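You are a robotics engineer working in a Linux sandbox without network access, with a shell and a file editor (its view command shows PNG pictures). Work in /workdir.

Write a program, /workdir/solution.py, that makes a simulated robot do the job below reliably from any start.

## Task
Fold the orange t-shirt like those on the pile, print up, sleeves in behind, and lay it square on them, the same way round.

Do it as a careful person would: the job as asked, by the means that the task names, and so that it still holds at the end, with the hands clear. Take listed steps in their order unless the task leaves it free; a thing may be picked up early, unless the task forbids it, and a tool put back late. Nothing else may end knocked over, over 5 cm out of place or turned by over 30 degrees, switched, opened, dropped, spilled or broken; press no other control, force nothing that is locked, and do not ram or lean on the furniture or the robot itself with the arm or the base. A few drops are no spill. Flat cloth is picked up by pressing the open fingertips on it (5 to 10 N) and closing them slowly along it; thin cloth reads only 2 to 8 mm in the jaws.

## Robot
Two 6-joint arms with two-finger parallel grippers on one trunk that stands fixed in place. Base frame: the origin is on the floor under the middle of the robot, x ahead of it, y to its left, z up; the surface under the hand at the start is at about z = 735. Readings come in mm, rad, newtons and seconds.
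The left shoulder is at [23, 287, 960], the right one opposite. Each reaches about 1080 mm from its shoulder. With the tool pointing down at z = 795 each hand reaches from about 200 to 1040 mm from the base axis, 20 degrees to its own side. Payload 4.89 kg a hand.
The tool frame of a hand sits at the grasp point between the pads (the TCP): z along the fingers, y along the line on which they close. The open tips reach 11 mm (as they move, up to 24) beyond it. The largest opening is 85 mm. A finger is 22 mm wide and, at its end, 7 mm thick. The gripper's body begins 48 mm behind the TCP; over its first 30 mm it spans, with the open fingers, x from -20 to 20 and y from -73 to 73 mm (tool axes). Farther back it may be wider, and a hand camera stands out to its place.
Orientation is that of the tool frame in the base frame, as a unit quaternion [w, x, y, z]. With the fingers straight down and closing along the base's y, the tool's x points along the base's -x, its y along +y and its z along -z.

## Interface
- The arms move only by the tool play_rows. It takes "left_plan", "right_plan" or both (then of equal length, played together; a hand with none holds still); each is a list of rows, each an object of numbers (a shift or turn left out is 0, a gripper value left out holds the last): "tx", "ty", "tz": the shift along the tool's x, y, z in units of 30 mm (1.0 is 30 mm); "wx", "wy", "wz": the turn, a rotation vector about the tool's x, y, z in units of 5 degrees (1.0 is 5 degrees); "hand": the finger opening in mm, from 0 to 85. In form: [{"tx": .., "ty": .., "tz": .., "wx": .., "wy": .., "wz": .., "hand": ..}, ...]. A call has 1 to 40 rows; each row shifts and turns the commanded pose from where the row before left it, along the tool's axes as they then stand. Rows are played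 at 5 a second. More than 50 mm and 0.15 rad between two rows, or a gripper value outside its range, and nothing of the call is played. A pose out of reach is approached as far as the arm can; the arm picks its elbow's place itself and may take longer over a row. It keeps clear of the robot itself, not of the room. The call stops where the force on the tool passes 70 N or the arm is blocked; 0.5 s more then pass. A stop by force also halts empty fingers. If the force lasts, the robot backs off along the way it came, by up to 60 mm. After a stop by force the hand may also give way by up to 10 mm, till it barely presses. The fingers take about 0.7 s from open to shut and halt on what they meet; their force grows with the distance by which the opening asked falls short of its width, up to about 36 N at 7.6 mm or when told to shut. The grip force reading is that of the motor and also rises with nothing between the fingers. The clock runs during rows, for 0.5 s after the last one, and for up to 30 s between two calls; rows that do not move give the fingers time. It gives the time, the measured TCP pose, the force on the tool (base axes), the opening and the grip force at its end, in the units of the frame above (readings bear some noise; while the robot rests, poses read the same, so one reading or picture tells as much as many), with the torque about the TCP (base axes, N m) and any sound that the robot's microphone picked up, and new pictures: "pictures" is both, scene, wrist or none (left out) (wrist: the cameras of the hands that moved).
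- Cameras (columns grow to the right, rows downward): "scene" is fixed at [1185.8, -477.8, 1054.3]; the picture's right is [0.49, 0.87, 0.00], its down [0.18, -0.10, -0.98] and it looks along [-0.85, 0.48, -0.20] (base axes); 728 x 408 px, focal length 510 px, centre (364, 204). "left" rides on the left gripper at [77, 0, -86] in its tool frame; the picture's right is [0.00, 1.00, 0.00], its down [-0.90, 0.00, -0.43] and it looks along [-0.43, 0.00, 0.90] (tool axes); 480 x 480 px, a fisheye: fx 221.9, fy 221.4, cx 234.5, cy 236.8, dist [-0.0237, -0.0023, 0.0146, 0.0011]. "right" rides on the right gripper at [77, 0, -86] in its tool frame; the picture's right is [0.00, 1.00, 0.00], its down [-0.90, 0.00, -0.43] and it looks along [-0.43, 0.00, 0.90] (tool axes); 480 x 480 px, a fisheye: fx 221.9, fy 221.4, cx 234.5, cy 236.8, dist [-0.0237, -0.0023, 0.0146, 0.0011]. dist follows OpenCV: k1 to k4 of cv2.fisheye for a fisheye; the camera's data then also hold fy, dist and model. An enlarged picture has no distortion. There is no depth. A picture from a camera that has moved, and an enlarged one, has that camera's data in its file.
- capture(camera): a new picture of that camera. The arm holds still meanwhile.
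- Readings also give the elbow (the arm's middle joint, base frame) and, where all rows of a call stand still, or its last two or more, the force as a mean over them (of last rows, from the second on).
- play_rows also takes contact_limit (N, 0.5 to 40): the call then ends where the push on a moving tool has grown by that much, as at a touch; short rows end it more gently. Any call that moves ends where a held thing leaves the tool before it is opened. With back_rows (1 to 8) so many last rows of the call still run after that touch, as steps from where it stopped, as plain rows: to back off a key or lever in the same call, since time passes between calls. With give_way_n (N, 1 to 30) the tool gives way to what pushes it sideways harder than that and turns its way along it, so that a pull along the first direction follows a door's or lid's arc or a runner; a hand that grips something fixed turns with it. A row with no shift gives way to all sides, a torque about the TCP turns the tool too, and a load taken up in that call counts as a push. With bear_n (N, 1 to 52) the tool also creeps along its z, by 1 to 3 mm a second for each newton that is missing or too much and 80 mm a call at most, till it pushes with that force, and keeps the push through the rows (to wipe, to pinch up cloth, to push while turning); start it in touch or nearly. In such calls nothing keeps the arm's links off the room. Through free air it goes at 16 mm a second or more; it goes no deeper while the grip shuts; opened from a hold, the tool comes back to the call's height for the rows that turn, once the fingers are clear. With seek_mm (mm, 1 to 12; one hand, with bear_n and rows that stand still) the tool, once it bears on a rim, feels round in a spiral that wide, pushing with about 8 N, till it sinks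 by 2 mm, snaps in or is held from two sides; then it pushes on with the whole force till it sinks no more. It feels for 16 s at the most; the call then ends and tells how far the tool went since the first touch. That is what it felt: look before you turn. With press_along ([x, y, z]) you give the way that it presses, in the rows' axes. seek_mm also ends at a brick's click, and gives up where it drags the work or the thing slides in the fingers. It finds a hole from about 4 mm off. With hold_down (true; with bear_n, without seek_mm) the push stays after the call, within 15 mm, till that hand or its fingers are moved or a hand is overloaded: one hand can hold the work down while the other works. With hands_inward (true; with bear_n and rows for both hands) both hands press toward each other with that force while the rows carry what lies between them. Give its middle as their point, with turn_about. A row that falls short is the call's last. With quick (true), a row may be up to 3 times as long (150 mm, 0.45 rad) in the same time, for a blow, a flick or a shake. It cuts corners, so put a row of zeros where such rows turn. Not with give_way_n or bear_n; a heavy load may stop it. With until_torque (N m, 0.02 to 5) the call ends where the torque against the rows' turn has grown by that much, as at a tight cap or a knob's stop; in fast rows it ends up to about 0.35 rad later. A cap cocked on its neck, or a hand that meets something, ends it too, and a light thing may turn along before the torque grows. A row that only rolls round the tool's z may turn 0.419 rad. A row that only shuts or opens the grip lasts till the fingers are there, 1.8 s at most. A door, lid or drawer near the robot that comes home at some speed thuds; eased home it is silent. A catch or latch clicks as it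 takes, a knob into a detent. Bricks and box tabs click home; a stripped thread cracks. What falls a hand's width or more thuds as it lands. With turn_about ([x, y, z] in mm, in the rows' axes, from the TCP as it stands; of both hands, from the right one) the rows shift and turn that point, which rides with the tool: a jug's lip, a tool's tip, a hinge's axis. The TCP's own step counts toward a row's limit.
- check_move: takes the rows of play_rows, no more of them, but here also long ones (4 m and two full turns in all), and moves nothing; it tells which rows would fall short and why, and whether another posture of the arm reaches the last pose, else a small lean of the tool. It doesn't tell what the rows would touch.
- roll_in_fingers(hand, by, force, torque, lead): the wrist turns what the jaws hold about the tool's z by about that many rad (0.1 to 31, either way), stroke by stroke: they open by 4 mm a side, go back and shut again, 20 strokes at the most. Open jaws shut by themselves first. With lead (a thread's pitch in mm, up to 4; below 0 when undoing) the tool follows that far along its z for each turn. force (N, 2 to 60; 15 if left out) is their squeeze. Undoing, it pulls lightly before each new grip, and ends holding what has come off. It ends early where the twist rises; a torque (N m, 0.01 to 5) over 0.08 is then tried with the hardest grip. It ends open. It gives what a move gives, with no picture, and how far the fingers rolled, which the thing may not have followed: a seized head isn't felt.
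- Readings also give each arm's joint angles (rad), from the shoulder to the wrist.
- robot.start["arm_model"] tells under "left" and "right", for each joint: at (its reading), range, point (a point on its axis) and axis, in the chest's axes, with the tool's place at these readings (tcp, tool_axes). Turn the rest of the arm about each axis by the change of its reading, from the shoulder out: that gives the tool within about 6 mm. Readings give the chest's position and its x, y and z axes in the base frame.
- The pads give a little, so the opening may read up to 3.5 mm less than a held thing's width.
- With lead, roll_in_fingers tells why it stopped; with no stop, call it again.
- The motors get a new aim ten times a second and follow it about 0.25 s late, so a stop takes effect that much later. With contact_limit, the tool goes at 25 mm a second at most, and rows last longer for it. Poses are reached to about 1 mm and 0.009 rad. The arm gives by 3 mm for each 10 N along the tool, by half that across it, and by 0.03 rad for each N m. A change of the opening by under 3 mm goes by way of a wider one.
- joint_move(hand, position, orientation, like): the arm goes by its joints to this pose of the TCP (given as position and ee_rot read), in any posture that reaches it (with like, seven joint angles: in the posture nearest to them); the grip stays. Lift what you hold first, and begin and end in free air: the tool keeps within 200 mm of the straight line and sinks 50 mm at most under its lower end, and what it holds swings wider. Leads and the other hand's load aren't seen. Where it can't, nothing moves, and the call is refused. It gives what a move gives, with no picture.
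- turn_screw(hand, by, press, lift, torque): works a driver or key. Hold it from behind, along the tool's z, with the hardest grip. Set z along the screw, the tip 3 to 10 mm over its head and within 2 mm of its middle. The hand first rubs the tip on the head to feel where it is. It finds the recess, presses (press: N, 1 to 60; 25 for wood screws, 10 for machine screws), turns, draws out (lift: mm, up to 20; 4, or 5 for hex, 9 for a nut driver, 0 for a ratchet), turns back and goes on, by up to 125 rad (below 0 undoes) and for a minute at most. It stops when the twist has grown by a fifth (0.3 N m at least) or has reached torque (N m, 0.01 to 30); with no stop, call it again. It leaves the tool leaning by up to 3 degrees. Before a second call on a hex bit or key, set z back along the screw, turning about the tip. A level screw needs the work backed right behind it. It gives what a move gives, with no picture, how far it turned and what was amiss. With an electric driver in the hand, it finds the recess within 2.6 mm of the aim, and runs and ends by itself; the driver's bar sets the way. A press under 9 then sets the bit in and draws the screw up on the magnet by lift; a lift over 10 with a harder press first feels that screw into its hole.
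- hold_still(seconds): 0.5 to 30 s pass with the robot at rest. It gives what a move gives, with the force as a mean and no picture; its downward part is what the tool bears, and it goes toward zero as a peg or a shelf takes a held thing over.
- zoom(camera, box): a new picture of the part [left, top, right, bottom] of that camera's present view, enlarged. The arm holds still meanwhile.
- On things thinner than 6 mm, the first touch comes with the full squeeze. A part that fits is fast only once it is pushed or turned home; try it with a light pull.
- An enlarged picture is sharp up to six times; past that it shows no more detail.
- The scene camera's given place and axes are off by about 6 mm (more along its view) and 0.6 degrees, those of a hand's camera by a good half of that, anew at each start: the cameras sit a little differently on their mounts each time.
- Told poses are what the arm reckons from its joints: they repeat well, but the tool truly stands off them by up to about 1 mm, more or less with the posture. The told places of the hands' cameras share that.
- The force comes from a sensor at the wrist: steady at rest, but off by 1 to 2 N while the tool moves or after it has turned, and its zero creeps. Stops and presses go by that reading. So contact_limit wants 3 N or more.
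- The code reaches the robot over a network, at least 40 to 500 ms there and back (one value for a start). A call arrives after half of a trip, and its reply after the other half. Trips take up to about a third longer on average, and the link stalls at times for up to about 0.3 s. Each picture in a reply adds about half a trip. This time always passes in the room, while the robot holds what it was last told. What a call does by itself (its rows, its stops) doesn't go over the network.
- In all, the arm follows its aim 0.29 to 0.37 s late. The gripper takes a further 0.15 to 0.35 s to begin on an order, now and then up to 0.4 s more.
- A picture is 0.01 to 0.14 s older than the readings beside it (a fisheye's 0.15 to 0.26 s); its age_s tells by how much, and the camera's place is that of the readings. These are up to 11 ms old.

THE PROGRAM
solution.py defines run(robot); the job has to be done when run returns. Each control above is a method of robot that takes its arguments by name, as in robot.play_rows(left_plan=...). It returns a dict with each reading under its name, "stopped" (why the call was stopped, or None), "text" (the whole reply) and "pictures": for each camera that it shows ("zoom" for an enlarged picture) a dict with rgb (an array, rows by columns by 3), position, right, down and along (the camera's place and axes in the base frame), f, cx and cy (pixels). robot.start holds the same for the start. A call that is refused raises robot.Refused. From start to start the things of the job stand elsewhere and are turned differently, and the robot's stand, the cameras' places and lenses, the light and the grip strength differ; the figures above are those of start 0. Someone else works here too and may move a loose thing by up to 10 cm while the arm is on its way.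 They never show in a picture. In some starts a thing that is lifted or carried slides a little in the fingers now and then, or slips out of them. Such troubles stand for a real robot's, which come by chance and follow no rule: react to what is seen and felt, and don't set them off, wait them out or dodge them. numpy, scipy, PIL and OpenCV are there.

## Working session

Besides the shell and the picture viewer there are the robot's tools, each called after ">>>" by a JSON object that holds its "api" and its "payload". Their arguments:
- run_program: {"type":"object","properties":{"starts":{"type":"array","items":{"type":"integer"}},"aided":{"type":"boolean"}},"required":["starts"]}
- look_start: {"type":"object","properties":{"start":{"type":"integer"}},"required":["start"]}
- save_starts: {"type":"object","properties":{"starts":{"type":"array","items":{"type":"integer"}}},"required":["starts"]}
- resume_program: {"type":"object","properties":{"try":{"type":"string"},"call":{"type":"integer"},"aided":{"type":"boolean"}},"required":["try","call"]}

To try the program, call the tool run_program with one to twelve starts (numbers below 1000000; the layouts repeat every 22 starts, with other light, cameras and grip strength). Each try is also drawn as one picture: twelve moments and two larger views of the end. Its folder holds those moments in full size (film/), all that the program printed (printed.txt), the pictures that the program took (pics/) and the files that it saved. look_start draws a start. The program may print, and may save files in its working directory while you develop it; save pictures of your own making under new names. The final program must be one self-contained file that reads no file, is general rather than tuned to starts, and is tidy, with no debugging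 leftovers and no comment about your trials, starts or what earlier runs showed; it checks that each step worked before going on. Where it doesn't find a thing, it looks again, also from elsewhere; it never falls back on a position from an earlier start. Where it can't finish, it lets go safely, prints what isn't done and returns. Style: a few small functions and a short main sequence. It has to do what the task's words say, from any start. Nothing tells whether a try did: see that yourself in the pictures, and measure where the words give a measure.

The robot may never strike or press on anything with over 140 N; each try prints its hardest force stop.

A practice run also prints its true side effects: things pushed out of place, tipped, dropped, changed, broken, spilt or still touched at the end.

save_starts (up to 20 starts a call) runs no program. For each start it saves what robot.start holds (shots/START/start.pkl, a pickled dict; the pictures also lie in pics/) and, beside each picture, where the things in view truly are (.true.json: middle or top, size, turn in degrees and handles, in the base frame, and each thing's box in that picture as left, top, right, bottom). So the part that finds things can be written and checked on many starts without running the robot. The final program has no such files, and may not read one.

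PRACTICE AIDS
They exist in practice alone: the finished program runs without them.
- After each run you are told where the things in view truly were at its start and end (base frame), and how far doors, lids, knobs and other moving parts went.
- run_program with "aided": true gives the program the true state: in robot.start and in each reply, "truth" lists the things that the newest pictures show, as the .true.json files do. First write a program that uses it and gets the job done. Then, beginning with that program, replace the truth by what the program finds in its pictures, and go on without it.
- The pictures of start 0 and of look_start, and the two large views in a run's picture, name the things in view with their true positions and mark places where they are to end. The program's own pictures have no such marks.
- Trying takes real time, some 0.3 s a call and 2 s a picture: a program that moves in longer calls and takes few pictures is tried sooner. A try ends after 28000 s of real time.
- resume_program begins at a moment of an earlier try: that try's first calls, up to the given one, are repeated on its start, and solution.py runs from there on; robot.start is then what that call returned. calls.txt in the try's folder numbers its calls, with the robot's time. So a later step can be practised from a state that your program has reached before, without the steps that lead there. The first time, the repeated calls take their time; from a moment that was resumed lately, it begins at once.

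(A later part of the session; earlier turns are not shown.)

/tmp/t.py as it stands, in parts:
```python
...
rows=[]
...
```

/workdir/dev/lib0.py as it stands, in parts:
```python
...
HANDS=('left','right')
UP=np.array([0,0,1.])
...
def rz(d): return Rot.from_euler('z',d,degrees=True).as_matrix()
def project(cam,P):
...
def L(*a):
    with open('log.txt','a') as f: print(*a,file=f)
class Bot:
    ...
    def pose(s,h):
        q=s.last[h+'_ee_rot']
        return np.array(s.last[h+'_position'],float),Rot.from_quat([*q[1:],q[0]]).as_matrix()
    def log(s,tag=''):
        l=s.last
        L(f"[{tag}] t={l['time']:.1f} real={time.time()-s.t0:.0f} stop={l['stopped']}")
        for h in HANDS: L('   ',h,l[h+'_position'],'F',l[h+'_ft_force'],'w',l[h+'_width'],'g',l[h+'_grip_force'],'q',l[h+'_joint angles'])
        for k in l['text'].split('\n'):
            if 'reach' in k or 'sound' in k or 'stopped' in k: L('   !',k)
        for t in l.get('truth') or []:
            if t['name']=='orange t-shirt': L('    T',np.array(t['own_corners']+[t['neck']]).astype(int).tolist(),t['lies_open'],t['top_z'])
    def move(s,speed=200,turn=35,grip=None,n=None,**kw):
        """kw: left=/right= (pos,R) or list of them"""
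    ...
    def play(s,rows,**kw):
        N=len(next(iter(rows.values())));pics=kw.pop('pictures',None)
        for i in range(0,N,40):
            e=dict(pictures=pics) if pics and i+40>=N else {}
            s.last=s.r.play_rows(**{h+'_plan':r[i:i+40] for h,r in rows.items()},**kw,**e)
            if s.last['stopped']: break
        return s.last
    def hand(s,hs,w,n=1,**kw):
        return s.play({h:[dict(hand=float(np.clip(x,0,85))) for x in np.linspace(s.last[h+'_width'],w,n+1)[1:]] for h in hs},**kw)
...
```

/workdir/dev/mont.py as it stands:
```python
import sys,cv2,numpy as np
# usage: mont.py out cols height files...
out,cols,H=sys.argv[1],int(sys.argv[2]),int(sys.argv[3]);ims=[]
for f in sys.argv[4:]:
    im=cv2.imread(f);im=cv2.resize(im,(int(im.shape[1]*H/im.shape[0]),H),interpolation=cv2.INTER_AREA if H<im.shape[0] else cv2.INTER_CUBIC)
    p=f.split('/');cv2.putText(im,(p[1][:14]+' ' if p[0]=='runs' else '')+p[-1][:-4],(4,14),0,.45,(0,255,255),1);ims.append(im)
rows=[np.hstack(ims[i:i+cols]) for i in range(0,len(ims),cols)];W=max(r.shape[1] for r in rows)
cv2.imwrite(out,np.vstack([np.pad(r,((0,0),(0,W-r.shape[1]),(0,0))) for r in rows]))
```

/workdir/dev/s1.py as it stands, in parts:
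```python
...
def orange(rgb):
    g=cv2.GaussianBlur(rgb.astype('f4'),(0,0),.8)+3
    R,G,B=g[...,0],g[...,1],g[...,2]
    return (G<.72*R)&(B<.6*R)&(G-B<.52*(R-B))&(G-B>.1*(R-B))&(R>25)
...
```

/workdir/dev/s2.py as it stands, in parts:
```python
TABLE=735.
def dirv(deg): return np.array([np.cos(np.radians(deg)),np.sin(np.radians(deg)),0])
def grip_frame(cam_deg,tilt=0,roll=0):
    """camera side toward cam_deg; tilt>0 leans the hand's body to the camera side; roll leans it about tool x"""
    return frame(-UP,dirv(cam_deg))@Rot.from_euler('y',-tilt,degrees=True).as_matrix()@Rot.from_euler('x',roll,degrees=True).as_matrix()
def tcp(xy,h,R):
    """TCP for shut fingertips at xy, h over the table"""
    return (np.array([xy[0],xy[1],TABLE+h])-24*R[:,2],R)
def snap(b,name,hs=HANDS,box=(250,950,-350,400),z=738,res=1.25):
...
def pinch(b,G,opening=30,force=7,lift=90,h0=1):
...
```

View /workdir/v/a.png

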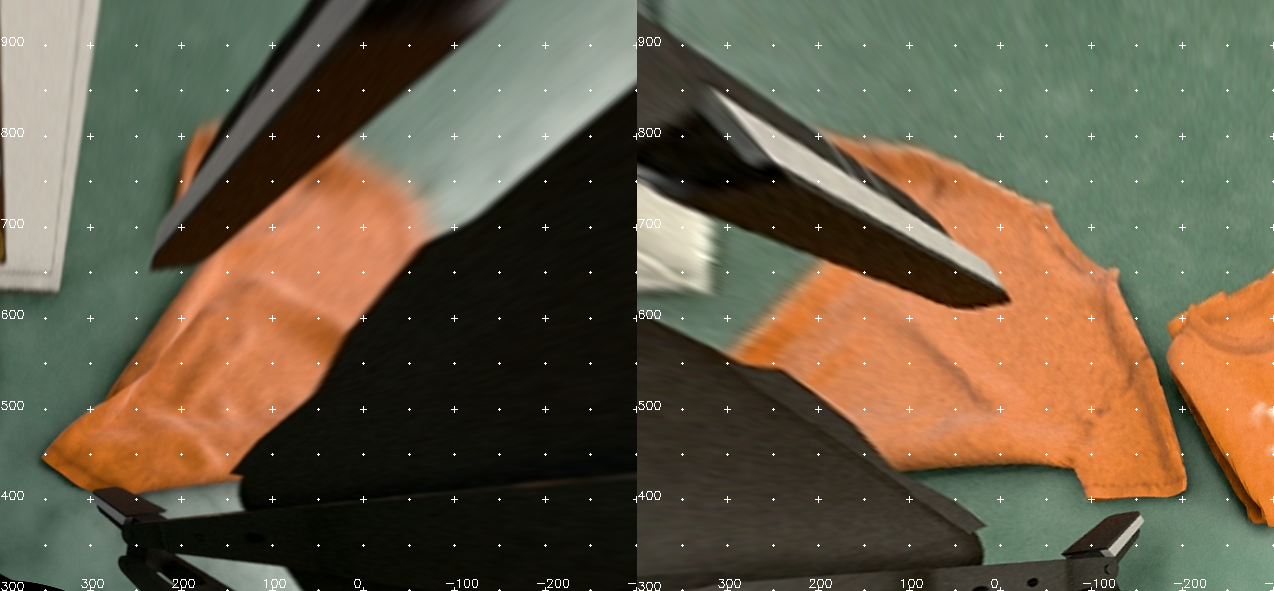

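```bash
cd /workdir && cat > dev/e.py <<'E'
def run(robot):
    b=Bot(robot)
    b.move(**{h:(b.pose(h)[0]+[90,0,120],None) for h in HANDS},speed=240)
    G={'left':((783,117),grip_frame(100)),'right':((480,-181),grip_frame(-168))}
    pinch(b,G)
    if min(b.last[h+'_width'] for h in HANDS)<.3: return
    b.move(**{h:tcp(p,60,R) for h,(p,R) in G.items()});b.log('lifted')
    W=425/2
    def at(x,z,roll=0): return {h:tcp((x,20+SIDE[h]*W),z,grip_frame(SIDE[h]*90,25,roll*SIDE[h])) for h in HANDS}
    def go(*w,**k): b.move(**{h:[x[h] for x in w] for h in HANDS},**k)
    go(at(600,480),at(380,480),pictures='scene');b.log('hang')
    go(at(380,420),at(780,35),at(810,14),pictures='both');b.log('laid')
    b.hand(HANDS,40,pictures='wrist');go(at(825,60));go({h:([560,20+SIDE[h]*130,1150],grip_frame(180,-10)) for h in HANDS},pictures='both',speed=240,turn=42,grip=85);b.log('over');snap(b,'flat')
E
cat dev/lib0.py dev/s1.py dev/s2.py dev/e.py > solution.py
```

```text
(no output)
```

>>> {"api": "resume_program", "payload": {"try": "008_start42", "call": 23, "aided": true}}

```text
start 42: the program ran to its end; ended at 66 s after 5 calls; force stops 0; side effects: shop tee is still touched; picture: runs/012_start42/film.png
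truly, at the start (base frame, mm): orange t-shirt middle [478.0, 19.0, 765.0], its own corners (two of the hem, then the upper outer ends) [[409.0, 61.0, 737.0], [458.0, -6.0, 740.0], [441.0, -60.0, 736.0], [450.0, 120.0, 736.0]], the middle of its top edge [565.0, -33.0, 744.0], 18% lying open; leaflet middle [738.0, 530.0, 868.0], turned -90.0 degrees; folded orange t-shirt middle [504.0, -329.0, 766.0], turned -63.0 degrees; walnut front plate middle [545.0, 470.0, 745.0], turned -88.0 degrees; folded orange t-shirt middle [511.0, -320.0, 745.0], turned -65.0 degrees; copper dome tweeter middle [415.0, 450.0, 744.0], turned -90.0 degrees; felt damper middle [415.0, 510.0, 755.0], turned -90.0 degrees; birch driver board middle [545.0, 630.0, 743.0], turned -92.0 degrees
truly, at the end (base frame, mm): orange t-shirt middle [557.0, 61.0, 741.0], its own corners (two of the hem, then the upper outer ends) [[604.0, 138.0, 737.0], [451.0, 341.0, 737.0], [800.0, 177.0, 737.0], [425.0, -213.0, 748.0]], the middle of its top edge [682.0, -85.0, 738.0], 73% lying open; folded orange t-shirt middle [511.0, -320.0, 745.0], turned -65.0 degrees; folded orange t-shirt middle [504.0, -329.0, 766.0], turned -63.0 degrees; walnut front plate middle [545.0, 470.0, 745.0], turned -88.0 degrees; leaflet middle [730.0, 538.0, 868.0], turned -92.0 degrees
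```

```bash
cd /workdir && D=runs/$(ls runs|tail -1); cat $D/log.txt; python3 dev/mont.py v/a.png 4 330 $D/pics/*.png
```

```text
[near] t=62.6 real=4 stop=None
    left [782.8, 115.8, 778.7] F [-1.1, 1.1, -1.7] w 30.0 g 0.2 q [0.225, 0.909, 0.0, 1.201, 2.114, 1.569, -1.173]
    right [480.1, -181.8, 777.9] F [-0.2, 0.8, 1.3] w 30.4 g 0.0 q [0.234, 0.384, 0.0, 2.208, 2.592, 1.571, 0.026]
    T [[603, 139, 737], [443, 341, 737], [789, 177, 738], [420, -210, 748], [680, -87, 737]] 0.74 765.0
[borne] t=63.9 real=7 stop=None
    left [783.3, 117.2, 760.9] F [-0.5, 1.3, 1.9] w 30.0 g 0.5 q [0.225, 0.934, 0.0, 1.199, 2.131, 1.571, -1.175]
    right [480.2, -180.7, 760.6] F [-0.8, -0.5, 4.5] w 30.4 g 0.1 q [0.237, 0.428, 0.0, 2.215, 2.644, 1.571, 0.026]
    T [[603, 139, 737], [443, 341, 737], [789, 177, 738], [420, -210, 748], [680, -87, 737]] 0.74 765.0
{'left': 3.5999999999999996, 'right': 3.2}
[borne] t=64.8 real=10 stop=None
    left [783.5, 117.2, 760.7] F [-1.6, 2.1, 3.7] w 30.0 g 0.6 q [0.225, 0.935, 0.0, 1.197, 2.129, 1.571, -1.166]
    right [480.1, -180.5, 760.3] F [-1.4, -0.2, 8.5] w 30.8 g 1.1 q [0.236, 0.429, 0.0, 2.215, 2.648, 1.567, 0.026]
    T [[603, 139, 737], [443, 341, 737], [789, 177, 738], [420, -210, 748], [680, -87, 737]] 0.74 765.0
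{'left': 5.4, 'right': 7.2}
[pinched] t=66.3 real=17 stop=None
    left [783.3, 117.0, 761.1] F [-3.2, 0.5, 5.2] w 0.0 g 18.0 q [0.225, 0.935, 0.0, 1.197, 2.129, 1.569, -1.166]
    right [480.0, -180.3, 761.1] F [0.4, 2.4, 7.7] w 3.2 g 23.2 q [0.237, 0.428, 0.0, 2.213, 2.639, 1.569, 0.026]
    T [[604, 138, 737], [451, 341, 737], [800, 177, 737], [425, -213, 748], [682, -85, 738]] 0.73 765.0
```

View /workdir/v/a.png

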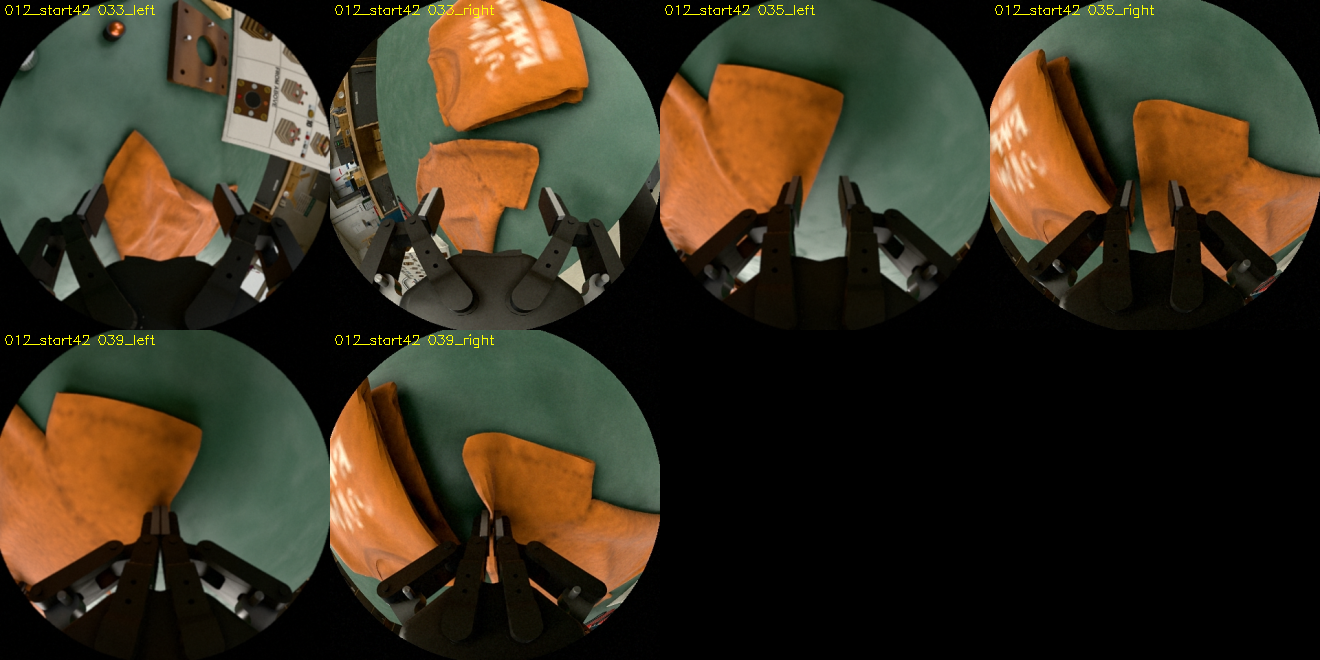

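```bash
cd /workdir && cat > dev/s3.py <<'E'
def sample(c,P):
    u,v,th=project(c,P);return cv2.remap(c['rgb'],u.astype('f4'),v.astype('f4'),cv2.INTER_LINEAR)
def edge_offset(c,p,n,z=738,span=32):
    t=np.cross(UP,n);S,T=np.meshgrid(np.arange(-span,span+.1,.5),np.arange(-10,10.1,1))
    m=orange(sample(c,np.r_[p[:2],z]+S[...,None]*n+T[...,None]*t)).mean(0)>.5
    k=np.flatnonzero(m[:-1]&~m[1:])
    return None if not len(k) else S[0,k[np.argmin(abs(S[0,k]))]]
def epinch(b,G,opening=36,inside=13,force=7,lift=90,h0=1,look=True):
    """G: hand -> (edge point, outward normal, R)"""
    b.move(**{h:[tcp(p,lift,R),tcp(p,h0+45,R)] for h,(p,n,R) in G.items()},grip=70 if look else opening,speed=240,turn=42,pictures='wrist');b.log('near')
    Q={}
    for h,(p,n,R) in G.items():
        p=np.r_[p[:2],0];e=edge_offset(b.last['pictures'][h],p,n,737+h0) if look else 0;L('edge',h,e)
        Q[h]=(p+n*((e or 0)-inside),R)
    b.move(**{h:tcp(p,h0+16,R) for h,(p,R) in Q.items()},grip=opening,n=3)
    f0={h:b.last[h+'_ft_force'][2] for h in G};H={h:h0-1 for h in G}
    for i in range(8):
        b.move(**{h:tcp(p,H[h],R) for h,(p,R) in Q.items()},speed=40)
        f={h:b.last[h+'_ft_force'][2]-f0[h] for h in G};L(f,[b.pose(h)[0][2] for h in G])
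        if all(abs(v-force)<3 for v in f.values()): break
        H={h:(b.pose(h)[0]+24*Q[h][1][:,2])[2]-TABLE-force*.3-(2 if f[h]<1.5 else 0) for h in G}
    b.play({h:[dict(hand=0)] for h in G},pictures='wrist');b.log('pinched')
    return Q
def over(b,name,x=560,y=20):
    b.move(**{h:[(b.pose(h)[0]*[1,1,0]+[0,0,max(900,b.pose(h)[0][2])],None),([x,y+SIDE[h]*130,1150],grip_frame(180,0))] for h in HANDS},speed=240,turn=42)
    b.hand(HANDS,85,pictures='both');b.log('over');snap(b,name)
E
cat > dev/e.py <<'E'
def run(robot):
    b=Bot(robot)
    b.move(**{h:(b.pose(h)[0]+[90,0,120],None) for h in HANDS},speed=240)
    G=epinch(b,{'left':((790,117),dirv(10),grip_frame(100)),'right':((480,-190),dirv(-78),grip_frame(-168))})
    if min(b.last[h+'_width'] for h in HANDS)<.3: return
    b.move(**{h:tcp(p,60,R) for h,(p,R) in G.items()});b.log('lifted')
    W=np.linalg.norm(G['left'][0]-G['right'][0])/2
    def at(x,z,roll=0): return {h:tcp((x,20+SIDE[h]*W),z,grip_frame(SIDE[h]*90,25,roll*SIDE[h])) for h in HANDS}
    def go(*w,**k): b.move(**{h:[x[h] for x in w] for h in HANDS},**k)
    go(at(600,480),at(380,480),pictures='scene');b.log('hang')
    go(at(380,420),at(780,35),at(810,14),pictures='both');b.log('laid')
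    b.hand(HANDS,40,pictures='wrist');go(at(825,60));over(b,'flat',720)
E
cat dev/lib0.py dev/s1.py dev/s2.py dev/s3.py dev/e.py > solution.py
```

```text
(no output)
```

>>> {"api": "resume_program", "payload": {"try": "008_start42", "call": 23, "aided": true}}

```text
start 42: the program ran to its end; ended at 89 s after 13 calls; force stops 0; side effects: cs leaflet was pushed out of place; picture: runs/013_start42/film.png
truly, at the start (base frame, mm): orange t-shirt middle [478.0, 19.0, 765.0], its own corners (two of the hem, then the upper outer ends) [[409.0, 61.0, 737.0], [458.0, -6.0, 740.0], [441.0, -60.0, 736.0], [450.0, 120.0, 736.0]], the middle of its top edge [565.0, -33.0, 744.0], 18% lying open; leaflet middle [738.0, 530.0, 868.0], turned -90.0 degrees; folded orange t-shirt middle [504.0, -329.0, 766.0], turned -63.0 degrees; walnut front plate middle [545.0, 470.0, 745.0], turned -88.0 degrees; folded orange t-shirt middle [511.0, -320.0, 745.0], turned -65.0 degrees; copper dome tweeter middle [415.0, 450.0, 744.0], turned -90.0 degrees; felt damper middle [415.0, 510.0, 755.0], turned -90.0 degrees; birch driver board middle [545.0, 630.0, 743.0], turned -92.0 degrees
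truly, at the end (base frame, mm): orange t-shirt middle [679.0, 25.0, 738.0], its own corners (two of the hem, then the upper outer ends) [[429.0, -124.0, 737.0], [424.0, 196.0, 737.0], [779.0, 243.0, 736.0], [806.0, -244.0, 743.0]], the middle of its top edge [895.0, 25.0, 737.0], 95% lying open
```

```bash
cd /workdir && D=runs/$(ls runs|tail -1); grep -v ' q \[' $D/log.txt; python3 dev/mont.py v/a.png 3 400 $D/o_*.png $(ls $D/pics/*scene.png)
```

```text
[near] t=62.4 real=4 stop=None
    T [[603, 139, 737], [443, 341, 737], [789, 177, 738], [420, -210, 748], [680, -87, 737]] 0.74 765.0
edge left -15.0
edge right 3.5
{'left': 3.7, 'right': 2.5} [np.float64(760.3), np.float64(760.4)]
{'left': 5.0, 'right': 7.5} [np.float64(760.1), np.float64(759.9)]
[pinched] t=71.9 real=43 stop=None
    T [[604, 137, 737], [452, 338, 737], [793, 162, 736], [426, -214, 746], [683, -85, 739]] 0.71 765.0
[lifted] t=73.1 real=50 stop=None
    T [[605, 135, 737], [464, 338, 737], [792, 150, 773], [423, -210, 794], [676, -79, 762]] 0.68 809.0
[hang] t=77.3 real=70 stop=None
    T [[355, -124, 825], [318, 193, 825], [416, 254, 1184], [411, -227, 1197], [435, 27, 1201]] 0.22 1237.0
[laid] t=81.5 real=91 stop=None
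    T [[428, -124, 737], [423, 196, 737], [781, 245, 736], [808, -245, 738], [870, 26, 743]] 0.91 773.0
[over] t=89.3 real=111 stop=None
    T [[429, -124, 737], [424, 196, 737], [779, 243, 736], [806, -244, 743], [895, 25, 737]] 0.95 755.0
```

View /workdir/v/a.png

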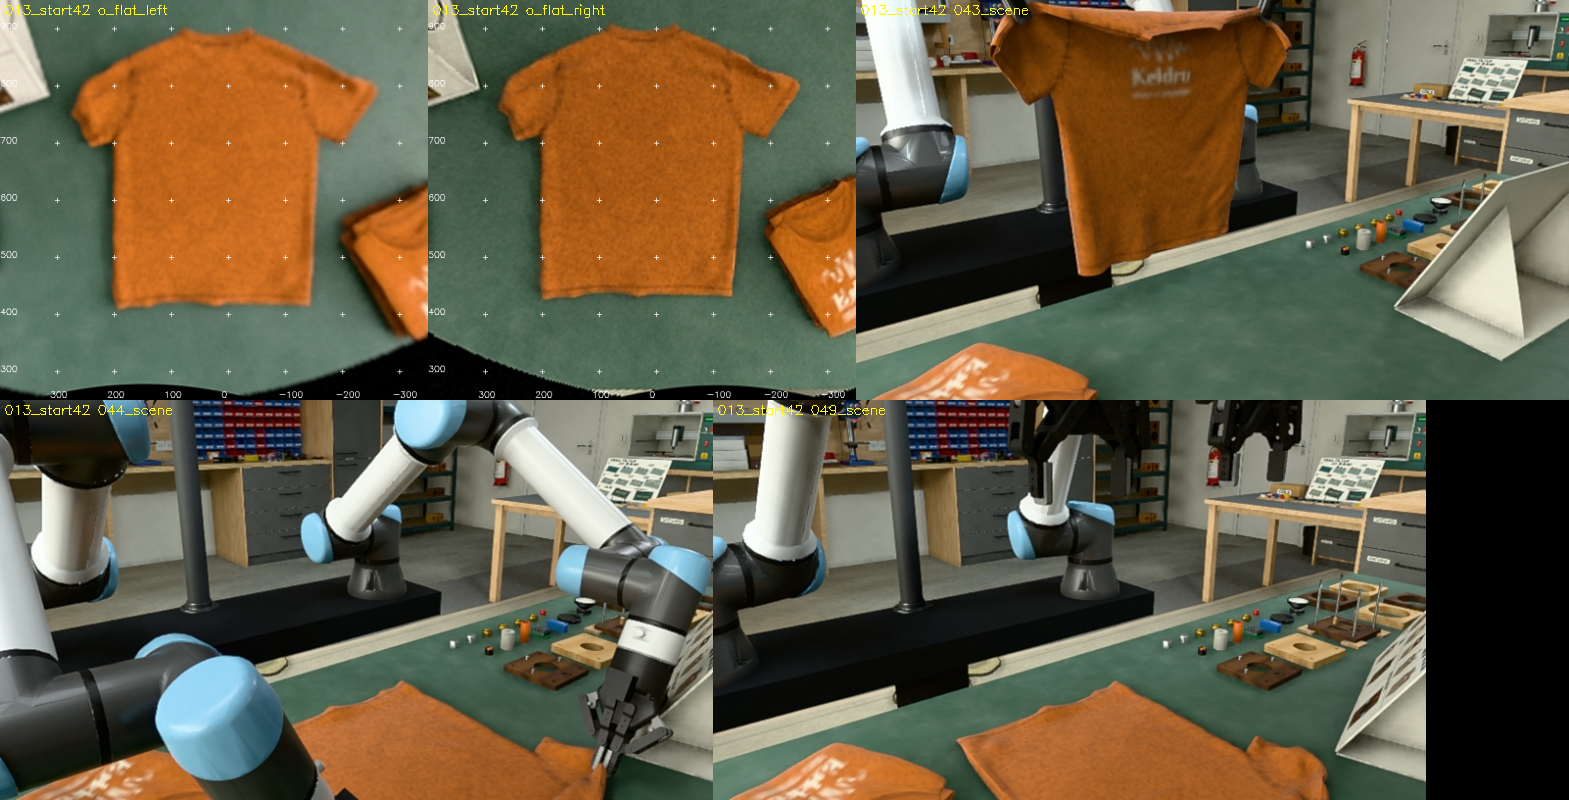

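```bash
cd /workdir && cat >> dev/s3.py <<'E'
def fold(b,G,line_p,line_n,height=.85,end_h=12,short=4,steps=8,speed=160,yaw={}):
    W={}
    for h,(p,R) in G.items():
        r=(p[:2]-line_p)@line_n[:2];c=p-line_n*r
        W[h]=[tcp(c+line_n*(r*np.cos(a)+short*a/np.pi),max(r*height*np.sin(a)+end_h*a/np.pi,4),rz(yaw.get(h,0)*a/np.pi)@R) for a in np.linspace(0,np.pi,steps+1)[1:]]
    b.move(**{h:w[:steps//2] for h,w in W.items()},speed=speed,pictures='both');b.log('mid')
    b.move(**{h:w[steps//2:] for h,w in W.items()},speed=speed,pictures='both');b.log('folded')
    b.hand(list(G),24)
    b.move(**{h:[(b.pose(h)[0]-line_n*18+UP*12,None),(b.pose(h)[0]-line_n*25+UP*80,None)] for h in G},pictures='wrist')
E
cat > dev/e.py <<'E'
def run(robot):
    b=Bot(robot)
    b.move(left=([500,100,1050],None),right=([720,-245,1050],None),speed=240)
    G=epinch(b,{'left':((448,-137),dirv(-90),grip_frame(180)),'right':((790,-256),dirv(-90),grip_frame(180))})
    if min(b.last[h+'_width'] for h in HANDS)<.3: return
    fold(b,G,np.array([0,28-100]),dirv(-90));over(b,'one',720)
E
cat dev/lib0.py dev/s1.py dev/s2.py dev/s3.py dev/e.py > solution.py; tail -3 runs/013_start42/calls.txt
```

```text
34 84.2 s play_rows
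35 87.6 s play_rows
36 89.3 s play_rows
```

>>> {"api": "resume_program", "payload": {"try": "013_start42", "call": 36, "aided": true}}

```text
start 42: the program ran to its end; ended at 116 s after 12 calls; force stops 0; side effects: cs leaflet was pushed out of place; picture: runs/014_start42/film.png
truly, at the start (base frame, mm): orange t-shirt middle [478.0, 19.0, 765.0], its own corners (two of the hem, then the upper outer ends) [[409.0, 61.0, 737.0], [458.0, -6.0, 740.0], [441.0, -60.0, 736.0], [450.0, 120.0, 736.0]], the middle of its top edge [565.0, -33.0, 744.0], 18% lying open; leaflet middle [738.0, 530.0, 868.0], turned -90.0 degrees; folded orange t-shirt middle [504.0, -329.0, 766.0], turned -63.0 degrees; walnut front plate middle [545.0, 470.0, 745.0], turned -88.0 degrees; folded orange t-shirt middle [511.0, -320.0, 745.0], turned -65.0 degrees; copper dome tweeter middle [415.0, 450.0, 744.0], turned -90.0 degrees; felt damper middle [415.0, 510.0, 755.0], turned -90.0 degrees; birch driver board middle [545.0, 630.0, 743.0], turned -92.0 degrees
truly, at the end (base frame, mm): orange t-shirt middle [677.0, 57.0, 740.0], its own corners (two of the hem, then the upper outer ends) [[433.0, -24.0, 756.0], [422.0, 187.0, 737.0], [781.0, 241.0, 736.0], [795.0, 94.0, 758.0]], the middle of its top edge [895.0, 17.0, 737.0], 70% lying open
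```

```bash
cd /workdir; D=runs/$(ls runs|tail -1); cut -c1-90 $D/log.txt; python3 dev/mont.py v/a.png 3 400 $D/o_*.png $(ls $D/pics/*scene.png | tail -3)
```

```text
[near] t=93.7 real=4 stop=None
    left [446.4, -135.6, 803.6] F [-0.4, 0.4, -1.1] w 70.4 g 0.1 q [0.764, 0.663, 0.0, 1.5
    right [790.5, -255.4, 804.5] F [0.5, 0.1, -0.7] w 70.0 g 0.0 q [0.042, 0.801, 0.0, 1.3
    T [[429, -124, 737], [424, 196, 737], [779, 243, 736], [806, -244, 743], [895, 25, 737
edge left -2.5
edge right -8.5
{'left': 2.9, 'right': 3.3} [np.float64(760.4), np.float64(760.3)]
{'left': 9.2, 'right': 5.8999999999999995} [np.float64(760.2), np.float64(760.1)]
[pinched] t=102.9 real=49 stop=None
    left [448.9, -121.5, 761.6] F [0.0, 3.2, 11.1] w 3.6 g 23.2 q [0.747, 0.71, 0.0, 1.653
    right [790.6, -233.3, 761.3] F [-0.4, 2.6, 9.3] w 4.0 g 8.1 q [0.07, 0.871, 0.0, 1.328
    T [[430, -123, 736], [422, 187, 737], [781, 241, 736], [804, -234, 749], [894, 16, 737
[mid] t=105.2 real=71 stop=None
    left [447.2, -73.4, 801.9] F [0.0, -0.3, -0.4] w 3.2 g 24.1 q [0.689, 0.576, 0.0, 1.76
    right [789.8, -74.7, 897.5] F [0.1, 0.1, -0.3] w 3.6 g 7.2 q [0.276, 0.848, 0.0, 0.983
    T [[429, -75, 777], [422, 187, 737], [781, 241, 736], [804, -76, 884], [894, 17, 737]]
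[folded] t=107.6 real=92 stop=None
    left [448.5, -26.9, 771.3] F [0.1, 0.2, 0.2] w 3.6 g 23.8 q [0.623, 0.569, 0.0, 1.895,
    right [791.0, 86.8, 772.0] F [-0.7, 0.4, -0.3] w 3.6 g 7.4 q [0.456, 1.218, 0.0, 0.592
    T [[430, -28, 747], [422, 187, 737], [781, 241, 736], [805, 86, 759], [895, 17, 737]] 
[over] t=115.7 real=118 stop=None
    left [720.7, 149.0, 1150.0] F [-0.2, -0.1, -0.4] w 85.2 g 0.2 q [0.202, 0.534, 0.0, 0.
    right [719.9, -110.5, 1150.0] F [0.6, 0.2, 0.2] w 84.8 g 0.1 q [0.255, 0.576, 0.0, 0.8
    T [[433, -24, 756], [422, 187, 737], [781, 241, 736], [795, 94, 758], [895, 17, 737]] 
```

View /workdir/v/a.png

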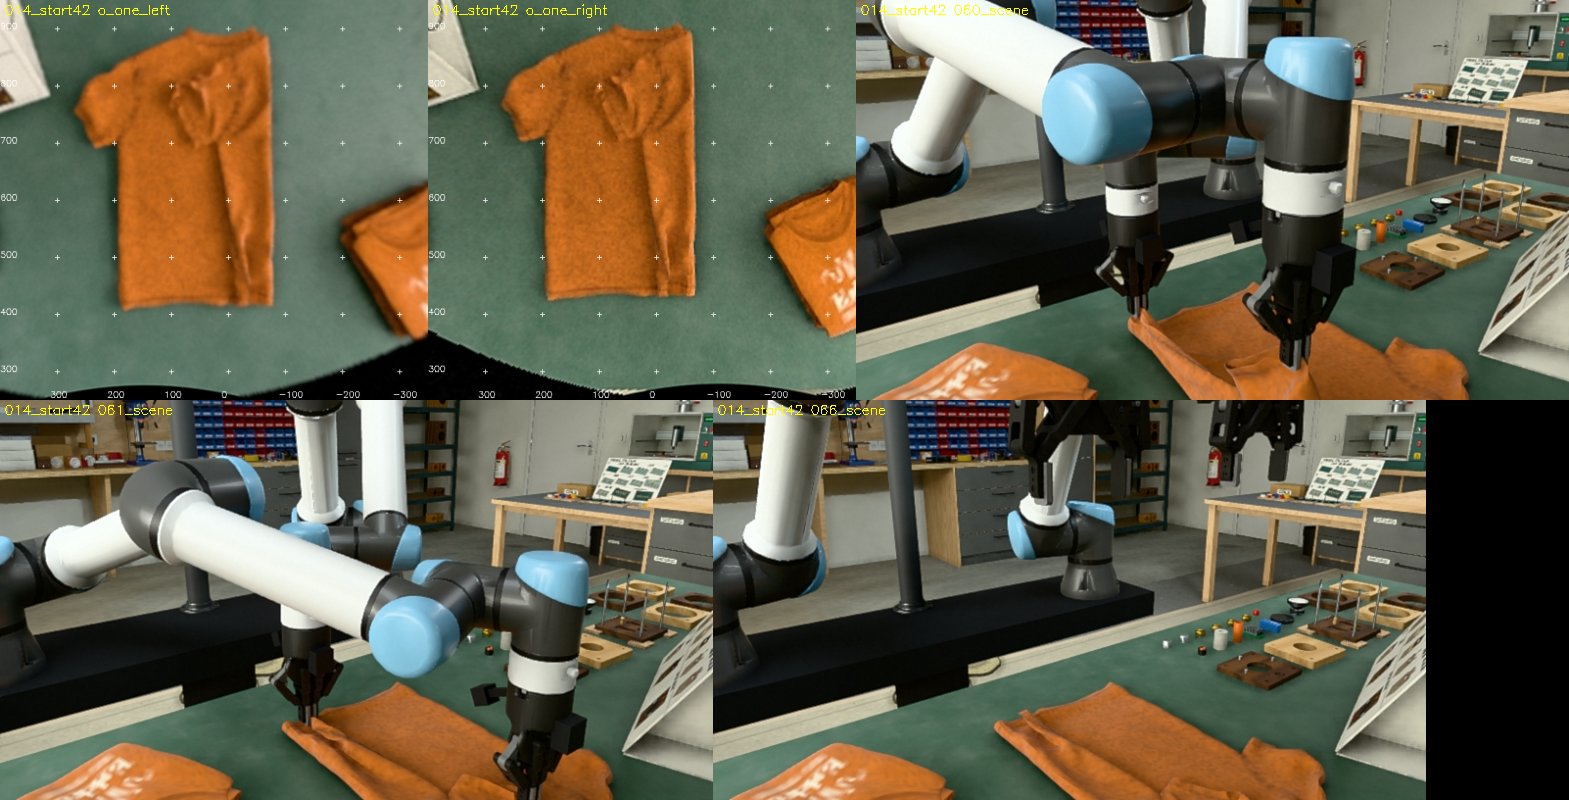

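```bash
cd /workdir && D=runs/$(ls runs|tail -1); cat $D/calls.txt | tail -13 | tr '\n' ';'; python3 dev/mont.py v/a.png 5 320 $(ls $D/pics/*left.png | tail -6|head -5) $(ls $D/pics/*right.png | tail -6|head -5)
```

```text
36 89.3 s play_rows;37 91.3 s play_rows;38 93.7 s play_rows;39 95.0 s play_rows;40 96.3 s play_rows;41 97.2 s play_rows;42 102.9 s play_rows;43 105.2 s play_rows;44 107.6 s play_rows;45 109.2 s play_rows;46 110.4 s play_rows;47 113.4 s play_rows;48 115.7 s play_rows;
```

View /workdir/v/a.png

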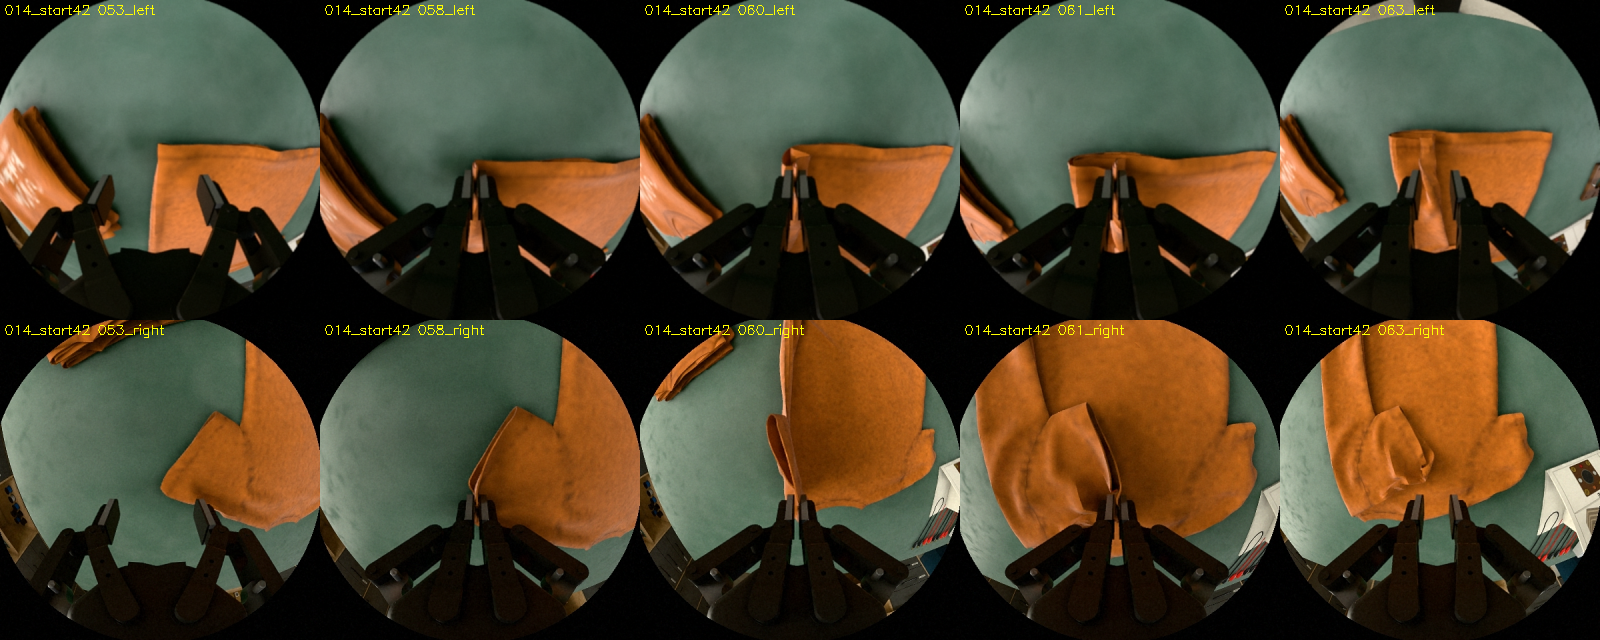

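```bash
cd /workdir && python3 - <<'E'
s=open('dev/s3.py').read()
s=s.replace("""    b.play({h:[dict(hand=0)] for h in G},pictures='wrist');b.log('pinched')
    return Q""","""    rows={}
    for h,(p,n,R) in G.items():
        t=R.T@(-n*follow)/30/5;rows[h]=[dict(tx=t[0],ty=t[1],tz=t[2],hand=opening*(4-i)/5) for i in range(5)]+[dict(tx=0)]
        Q[h]=(Q[h][0]-n*follow,R)
    b.play(rows,pictures='wrist');b.log('pinched');L(b.last['text'][:300])
    return Q""").replace("look=True","look=True,follow=14")
s=s[:s.index('def fold')]+'''def fold(b,G,line_p,line_n,height=.85,end_h=14,short=0,steps=8,speed=200,lean=40):
    W={};ax=np.cross(line_n,UP)
    for h,(p,R) in G.items():
        r=(p[:2]-line_p)@line_n[:2];c=p-line_n*r
        W[h]=[tcp(c+line_n*(r*np.cos(a)+short*a/np.pi),max(r*height*np.sin(a)+end_h*a/np.pi,4),Rot.from_rotvec(ax*np.radians(lean)*a/np.pi).as_matrix()@R) for a in np.linspace(0,np.pi,steps+1)[1:]]
    b.move(**W,speed=speed,pictures='both');b.log('folded')
    b.hand(list(G),16)
    b.move(**{h:[(b.pose(h)[0]-line_n*30+UP*8,None),(b.pose(h)[0]-line_n*40+UP*80,G[h][1])] for h in G},pictures='wrist')
'''
open('dev/s3.py','w').write(s)
E
cat > dev/e.py <<'E'
def run(robot):
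    b=Bot(robot)
    b.move(left=([720,220,950],None),right=([500,-300,1150],None),speed=240)
    G=epinch(b,{'left':((770,266),dirv(90),grip_frame(180))})
    if b.last['left_width']<.3: return
    fold(b,G,np.array([0,122]),dirv(90))
    G=epinch(b,{'left':((448,190),dirv(90),grip_frame(180))})
    if b.last['left_width']<.3: return
    fold(b,G,np.array([0,122]),dirv(90));over(b,'two',720)
E
cat dev/lib0.py dev/s1.py dev/s2.py dev/s3.py dev/e.py > solution.py
```

```text
(no output)
```

>>> {"api": "resume_program", "payload": {"try": "014_start42", "call": 48, "aided": true}}

```text
start 42: the program ran to its end; ended at 151 s after 18 calls; force stops 0; side effects: cs leaflet was pushed out of place; picture: runs/015_start42/film.png
truly, at the start (base frame, mm): orange t-shirt middle [478.0, 19.0, 765.0], its own corners (two of the hem, then the upper outer ends) [[409.0, 61.0, 737.0], [458.0, -6.0, 740.0], [441.0, -60.0, 736.0], [450.0, 120.0, 736.0]], the middle of its top edge [565.0, -33.0, 744.0], 18% lying open; leaflet middle [738.0, 530.0, 868.0], turned -90.0 degrees; folded orange t-shirt middle [504.0, -329.0, 766.0], turned -63.0 degrees; walnut front plate middle [545.0, 470.0, 745.0], turned -88.0 degrees; folded orange t-shirt middle [511.0, -320.0, 745.0], turned -65.0 degrees; copper dome tweeter middle [415.0, 450.0, 744.0], turned -90.0 degrees; felt damper middle [415.0, 510.0, 755.0], turned -90.0 degrees; birch driver board middle [545.0, 630.0, 743.0], turned -92.0 degrees
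truly, at the end (base frame, mm): orange t-shirt middle [565.0, 60.0, 753.0], its own corners (two of the hem, then the upper outer ends) [[397.0, -32.0, 757.0], [381.0, 66.0, 764.0], [607.0, 88.0, 786.0], [659.0, 110.0, 762.0]], the middle of its top edge [693.0, -6.0, 737.0], 35% lying open
```

```bash
cd /workdir; D=runs/$(ls runs|tail -1); grep -v right $D/log.txt| cut -c1-100 ; python3 dev/mont.py v/a.png 5 320 $(ls $D/pics/*left.png | tail -9|head -8) $D/o_*.png
```

```text
[near] t=120.2 real=4 stop=None
    left [770.3, 264.9, 804.5] F [0.0, 0.3, -0.5] w 70.4 g 0.1 q [0.028, 0.757, 0.0, 1.417, 2.173, 1
    T [[433, -24, 756], [422, 187, 737], [781, 241, 736], [795, 94, 758], [895, 17, 737]] 0.7 761.0
edge left -4.5
{'left': 5.0} [np.float64(761.2)]
[pinched] t=124.6 real=23 stop=None
    left [770.7, 234.3, 762.7] F [-0.7, 2.8, 7.5] w 3.6 g 23.8 q [0.072, 0.831, 0.0, 1.407, 2.241, 1
    T [[433, -24, 756], [422, 187, 737], [786, 240, 736], [795, 94, 758], [895, 17, 737]] 0.7 761.0
time: 124.6
left_position: [770.7, 234.3, 762.7]
left_ee_rot: [0.002, -0.002, 1.0, -0.002]
left_ft_force: [-0.7, 2.8, 7.5]
left_moment: [-0.06, -0.08, 0.0]
left_width: 3.6
left_grip_force: 23.8
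left_joint angles: [0.072, 0.831, 0.0, 1.407, 2.241, 1.567, 0.075]
left_elbow: [372.1, 391.0, 1247.0]
righ
[folded] t=128.4 real=46 stop=None
    left [768.9, -6.3, 763.7] F [-1.6, 1.6, 1.1] w 3.2 g 23.5 q [0.539, 1.501, 0.0, 0.072, 1.166, 2.
    T [[433, -24, 756], [461, 190, 737], [781, 16, 750], [794, 84, 758], [895, 17, 737]] 0.52 774.0
[near] t=133.8 real=78 stop=None
    left [448.0, 189.9, 805.5] F [-0.4, 0.3, -0.5] w 70.4 g 0.1 q [0.236, 0.26, 0.0, 2.281, 2.541, 1
    T [[399, -27, 758], [380, 183, 737], [606, 88, 786], [659, 110, 762], [693, -6, 737]] 0.39 806.0
edge left -4.0
{'left': 3.6999999999999997} [np.float64(760.2)]
{'left': 7.1000000000000005} [np.float64(759.8)]
[pinched] t=139.1 real=100 stop=None
    left [448.1, 159.7, 761.1] F [0.1, 3.7, 11.7] w 4.0 g 3.8 q [0.302, 0.403, 0.0, 2.26, 2.669, 1.5
    T [[399, -27, 758], [386, 183, 743], [606, 88, 786], [659, 110, 762], [693, -6, 737]] 0.38 807.0
time: 139.1
left_position: [448.1, 159.7, 761.1]
left_ee_rot: [0.003, 0.001, 1.0, 0.001]
left_ft_force: [0.1, 3.7, 11.7]
left_moment: [-0.14, 0.01, -0.01]
left_width: 4.0
left_grip_force: 3.8
left_joint angles: [0.302, 0.403, 0.0, 2.26, 2.669, 1.574, 0.3]
left_elbow: [217.0, 364.0, 1350.9]
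[folded] t=141.4 real=115 stop=None
    left [447.5, 69.0, 763.3] F [-2.0, 1.1, -0.7] w 4.0 g 4.4 q [0.703, 0.695, 0.0, 1.707, 1.901, 2.
    T [[398, -29, 757], [386, 94, 763], [607, 87, 786], [659, 110, 762], [693, -6, 737]] 0.34 806.0
[over] t=151.1 real=134 stop=None
    left [722.1, 150.2, 1148.1] F [-0.2, -0.2, -1.2] w 85.2 g 0.0 q [0.197, 0.536, 0.0, 0.869, 1.4, 
    T [[397, -32, 757], [381, 66, 764], [607, 88, 786], [659, 110, 762], [693, -6, 737]] 0.35 806.0
```

View /workdir/v/a.png

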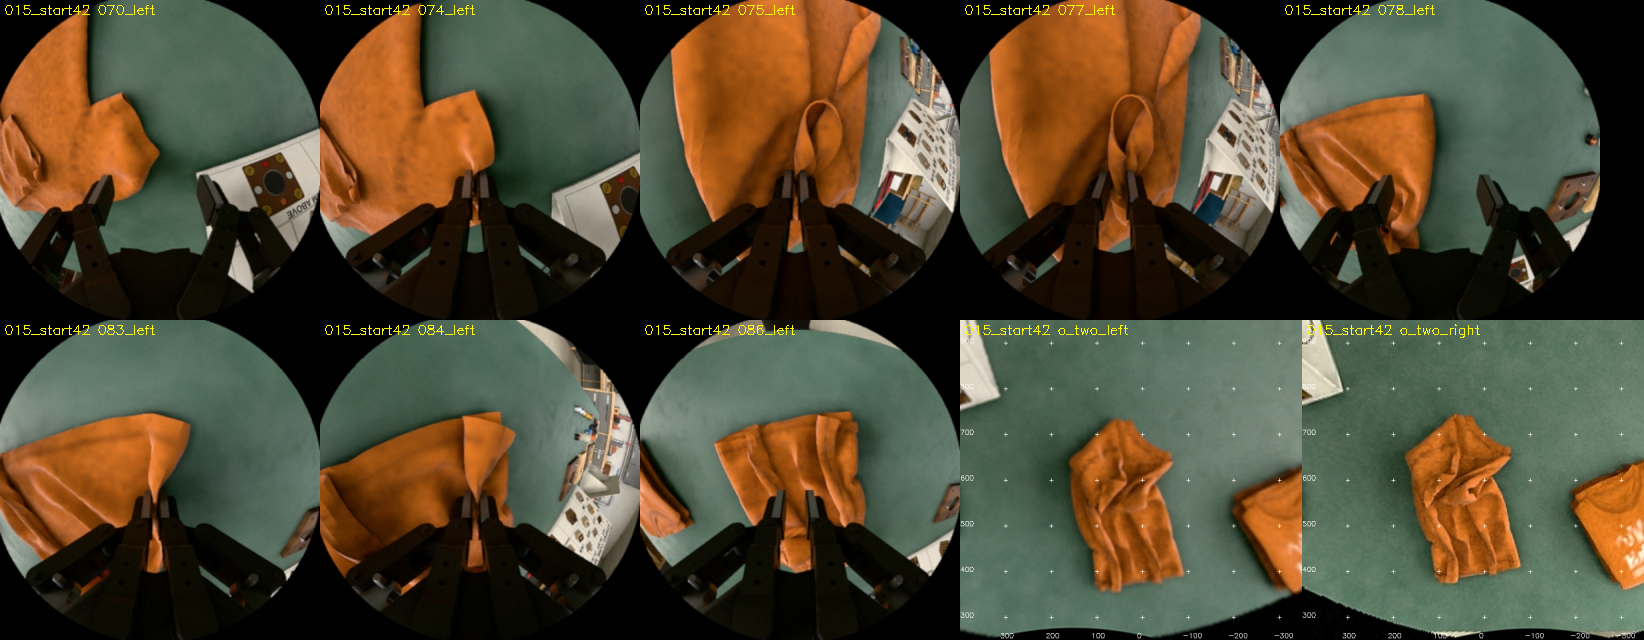

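```bash
cd /workdir && python3 - <<'E'
s=open('dev/s3.py').read()
s=s.replace(";L(b.last['text'][:300])","").replace("b.hand(list(G),16)","b.hand(list(G),34,pictures='wrist')").replace("end_h=14","end_h=22")
s=s.replace("(b.pose(h)[0]-line_n*30+UP*8,None),(b.pose(h)[0]-line_n*40+UP*80,G[h][1])","(b.pose(h)[0]-line_n*20-b.pose(h)[1][:,2]*25,None),(b.pose(h)[0]-line_n*30+UP*90,G[h][1])")
open('dev/s3.py','w').write(s)
E
cat > dev/e.py <<'E'
def run(robot):
    b=Bot(robot)
    b.move(left=([720,220,950],None),right=([500,-300,1150],None),speed=240)
    G=epinch(b,{'left':((770,266),dirv(90),grip_frame(180,22))},h0=5)
    if b.last['left_width']<.3: return
    fold(b,G,np.array([0,122]),dirv(90),lean=25,end_h=30)
    G=epinch(b,{'left':((448,186),dirv(90),grip_frame(180))})
    if b.last['left_width']<.3: return
    fold(b,G,np.array([0,122]),dirv(90));over(b,'two',720)
E
cat dev/lib0.py dev/s1.py dev/s2.py dev/s3.py dev/e.py > solution.py
```

```text
(no output)
```

>>> {"api": "resume_program", "payload": {"try": "014_start42", "call": 48, "aided": true}}

```text
start 42: the program ran to its end; ended at 151 s after 19 calls; force stops 0; side effects: cs leaflet was pushed out of place; picture: runs/016_start42/film.png
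truly, at the start (base frame, mm): orange t-shirt middle [478.0, 19.0, 765.0], its own corners (two of the hem, then the upper outer ends) [[409.0, 61.0, 737.0], [458.0, -6.0, 740.0], [441.0, -60.0, 736.0], [450.0, 120.0, 736.0]], the middle of its top edge [565.0, -33.0, 744.0], 18% lying open; leaflet middle [738.0, 530.0, 868.0], turned -90.0 degrees; folded orange t-shirt middle [504.0, -329.0, 766.0], turned -63.0 degrees; walnut front plate middle [545.0, 470.0, 745.0], turned -88.0 degrees; folded orange t-shirt middle [511.0, -320.0, 745.0], turned -65.0 degrees; copper dome tweeter middle [415.0, 450.0, 744.0], turned -90.0 degrees; felt damper middle [415.0, 510.0, 755.0], turned -90.0 degrees; birch driver board middle [545.0, 630.0, 743.0], turned -92.0 degrees
truly, at the end (base frame, mm): orange t-shirt middle [678.0, 29.0, 743.0], its own corners (two of the hem, then the upper outer ends) [[432.0, -21.0, 755.0], [458.0, 149.0, 737.0], [786.0, 10.0, 765.0], [796.0, 85.0, 756.0]], the middle of its top edge [895.0, 17.0, 737.0], 50% lying open
```

```bash
cd /workdir; D=runs/$(ls runs|tail -1); grep -v right $D/log.txt| cut -c1-100 ; python3 dev/mont.py v/a.png 6 280 $(ls $D/pics/*left.png | tail -11|head -10) $D/o_*.png
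```

```text
[near] t=120.2 real=3 stop=None
    left [761.3, 265.3, 808.1] F [0.7, -0.1, -1.9] w 70.4 g 0.0 q [0.031, 0.677, 0.0, 1.751, 2.808, 
    T [[433, -24, 756], [422, 187, 737], [781, 241, 736], [795, 94, 758], [895, 17, 737]] 0.7 761.0
edge left -4.5
{'left': 1.9} [np.float64(762.8)]
{'left': 6.699999999999999} [np.float64(762.3)]
[pinched] t=125.5 real=25 stop=None
    left [761.6, 234.5, 763.4] F [-1.7, 0.4, 6.9] w 4.0 g 6.4 q [0.082, 0.773, 0.0, 1.726, 2.882, 1.
    T [[433, -24, 756], [422, 187, 737], [787, 239, 736], [795, 94, 758], [895, 17, 737]] 0.69 761.0
[folded] t=128.8 real=43 stop=None
    left [760.7, -0.1, 780.8] F [-0.7, 0.8, -1.7] w 3.6 g 5.7 q [0.534, 1.018, 0.0, 1.133, 2.288, 2.
    T [[433, -24, 756], [462, 191, 739], [788, 23, 763], [796, 83, 756], [895, 17, 737]] 0.51 779.0
[near] t=134.8 real=61 stop=None
    left [446.6, 185.0, 805.1] F [-0.9, 0.1, -0.3] w 70.4 g 0.1 q [0.243, 0.262, 0.0, 2.278, 2.539, 
    T [[433, -24, 756], [462, 191, 738], [786, 10, 765], [796, 85, 756], [895, 17, 737]] 0.51 767.0
edge left -25.0
{'left': 2.6} [np.float64(760.0)]
{'left': 6.3} [np.float64(759.8)]
[pinched] t=140.1 real=77 stop=None
    left [448.0, 134.5, 760.7] F [0.2, 2.3, 7.4] w 2.8 g 6.9 q [0.356, 0.426, 0.0, 2.218, 2.648, 1.5
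    T [[432, -20, 757], [454, 159, 738], [786, 10, 765], [796, 85, 756], [895, 17, 737]] 0.5 767.0
[folded] t=142.7 real=89 stop=None
    left [447.9, 93.5, 772.2] F [-1.2, 1.9, -1.0] w 2.8 g 6.2 q [0.672, 0.649, 0.0, 1.77, 1.934, 2.0
    T [[432, -21, 755], [453, 134, 745], [786, 10, 765], [796, 85, 756], [895, 17, 737]] 0.49 773.0
[over] t=150.5 real=104 stop=None
    left [719.4, 149.8, 1149.9] F [-0.9, 0.1, -1.2] w 84.8 g 0.1 q [0.199, 0.525, 0.0, 0.881, 1.407,
    T [[432, -21, 755], [458, 149, 737], [786, 10, 765], [796, 85, 756], [895, 17, 737]] 0.5 767.0
```

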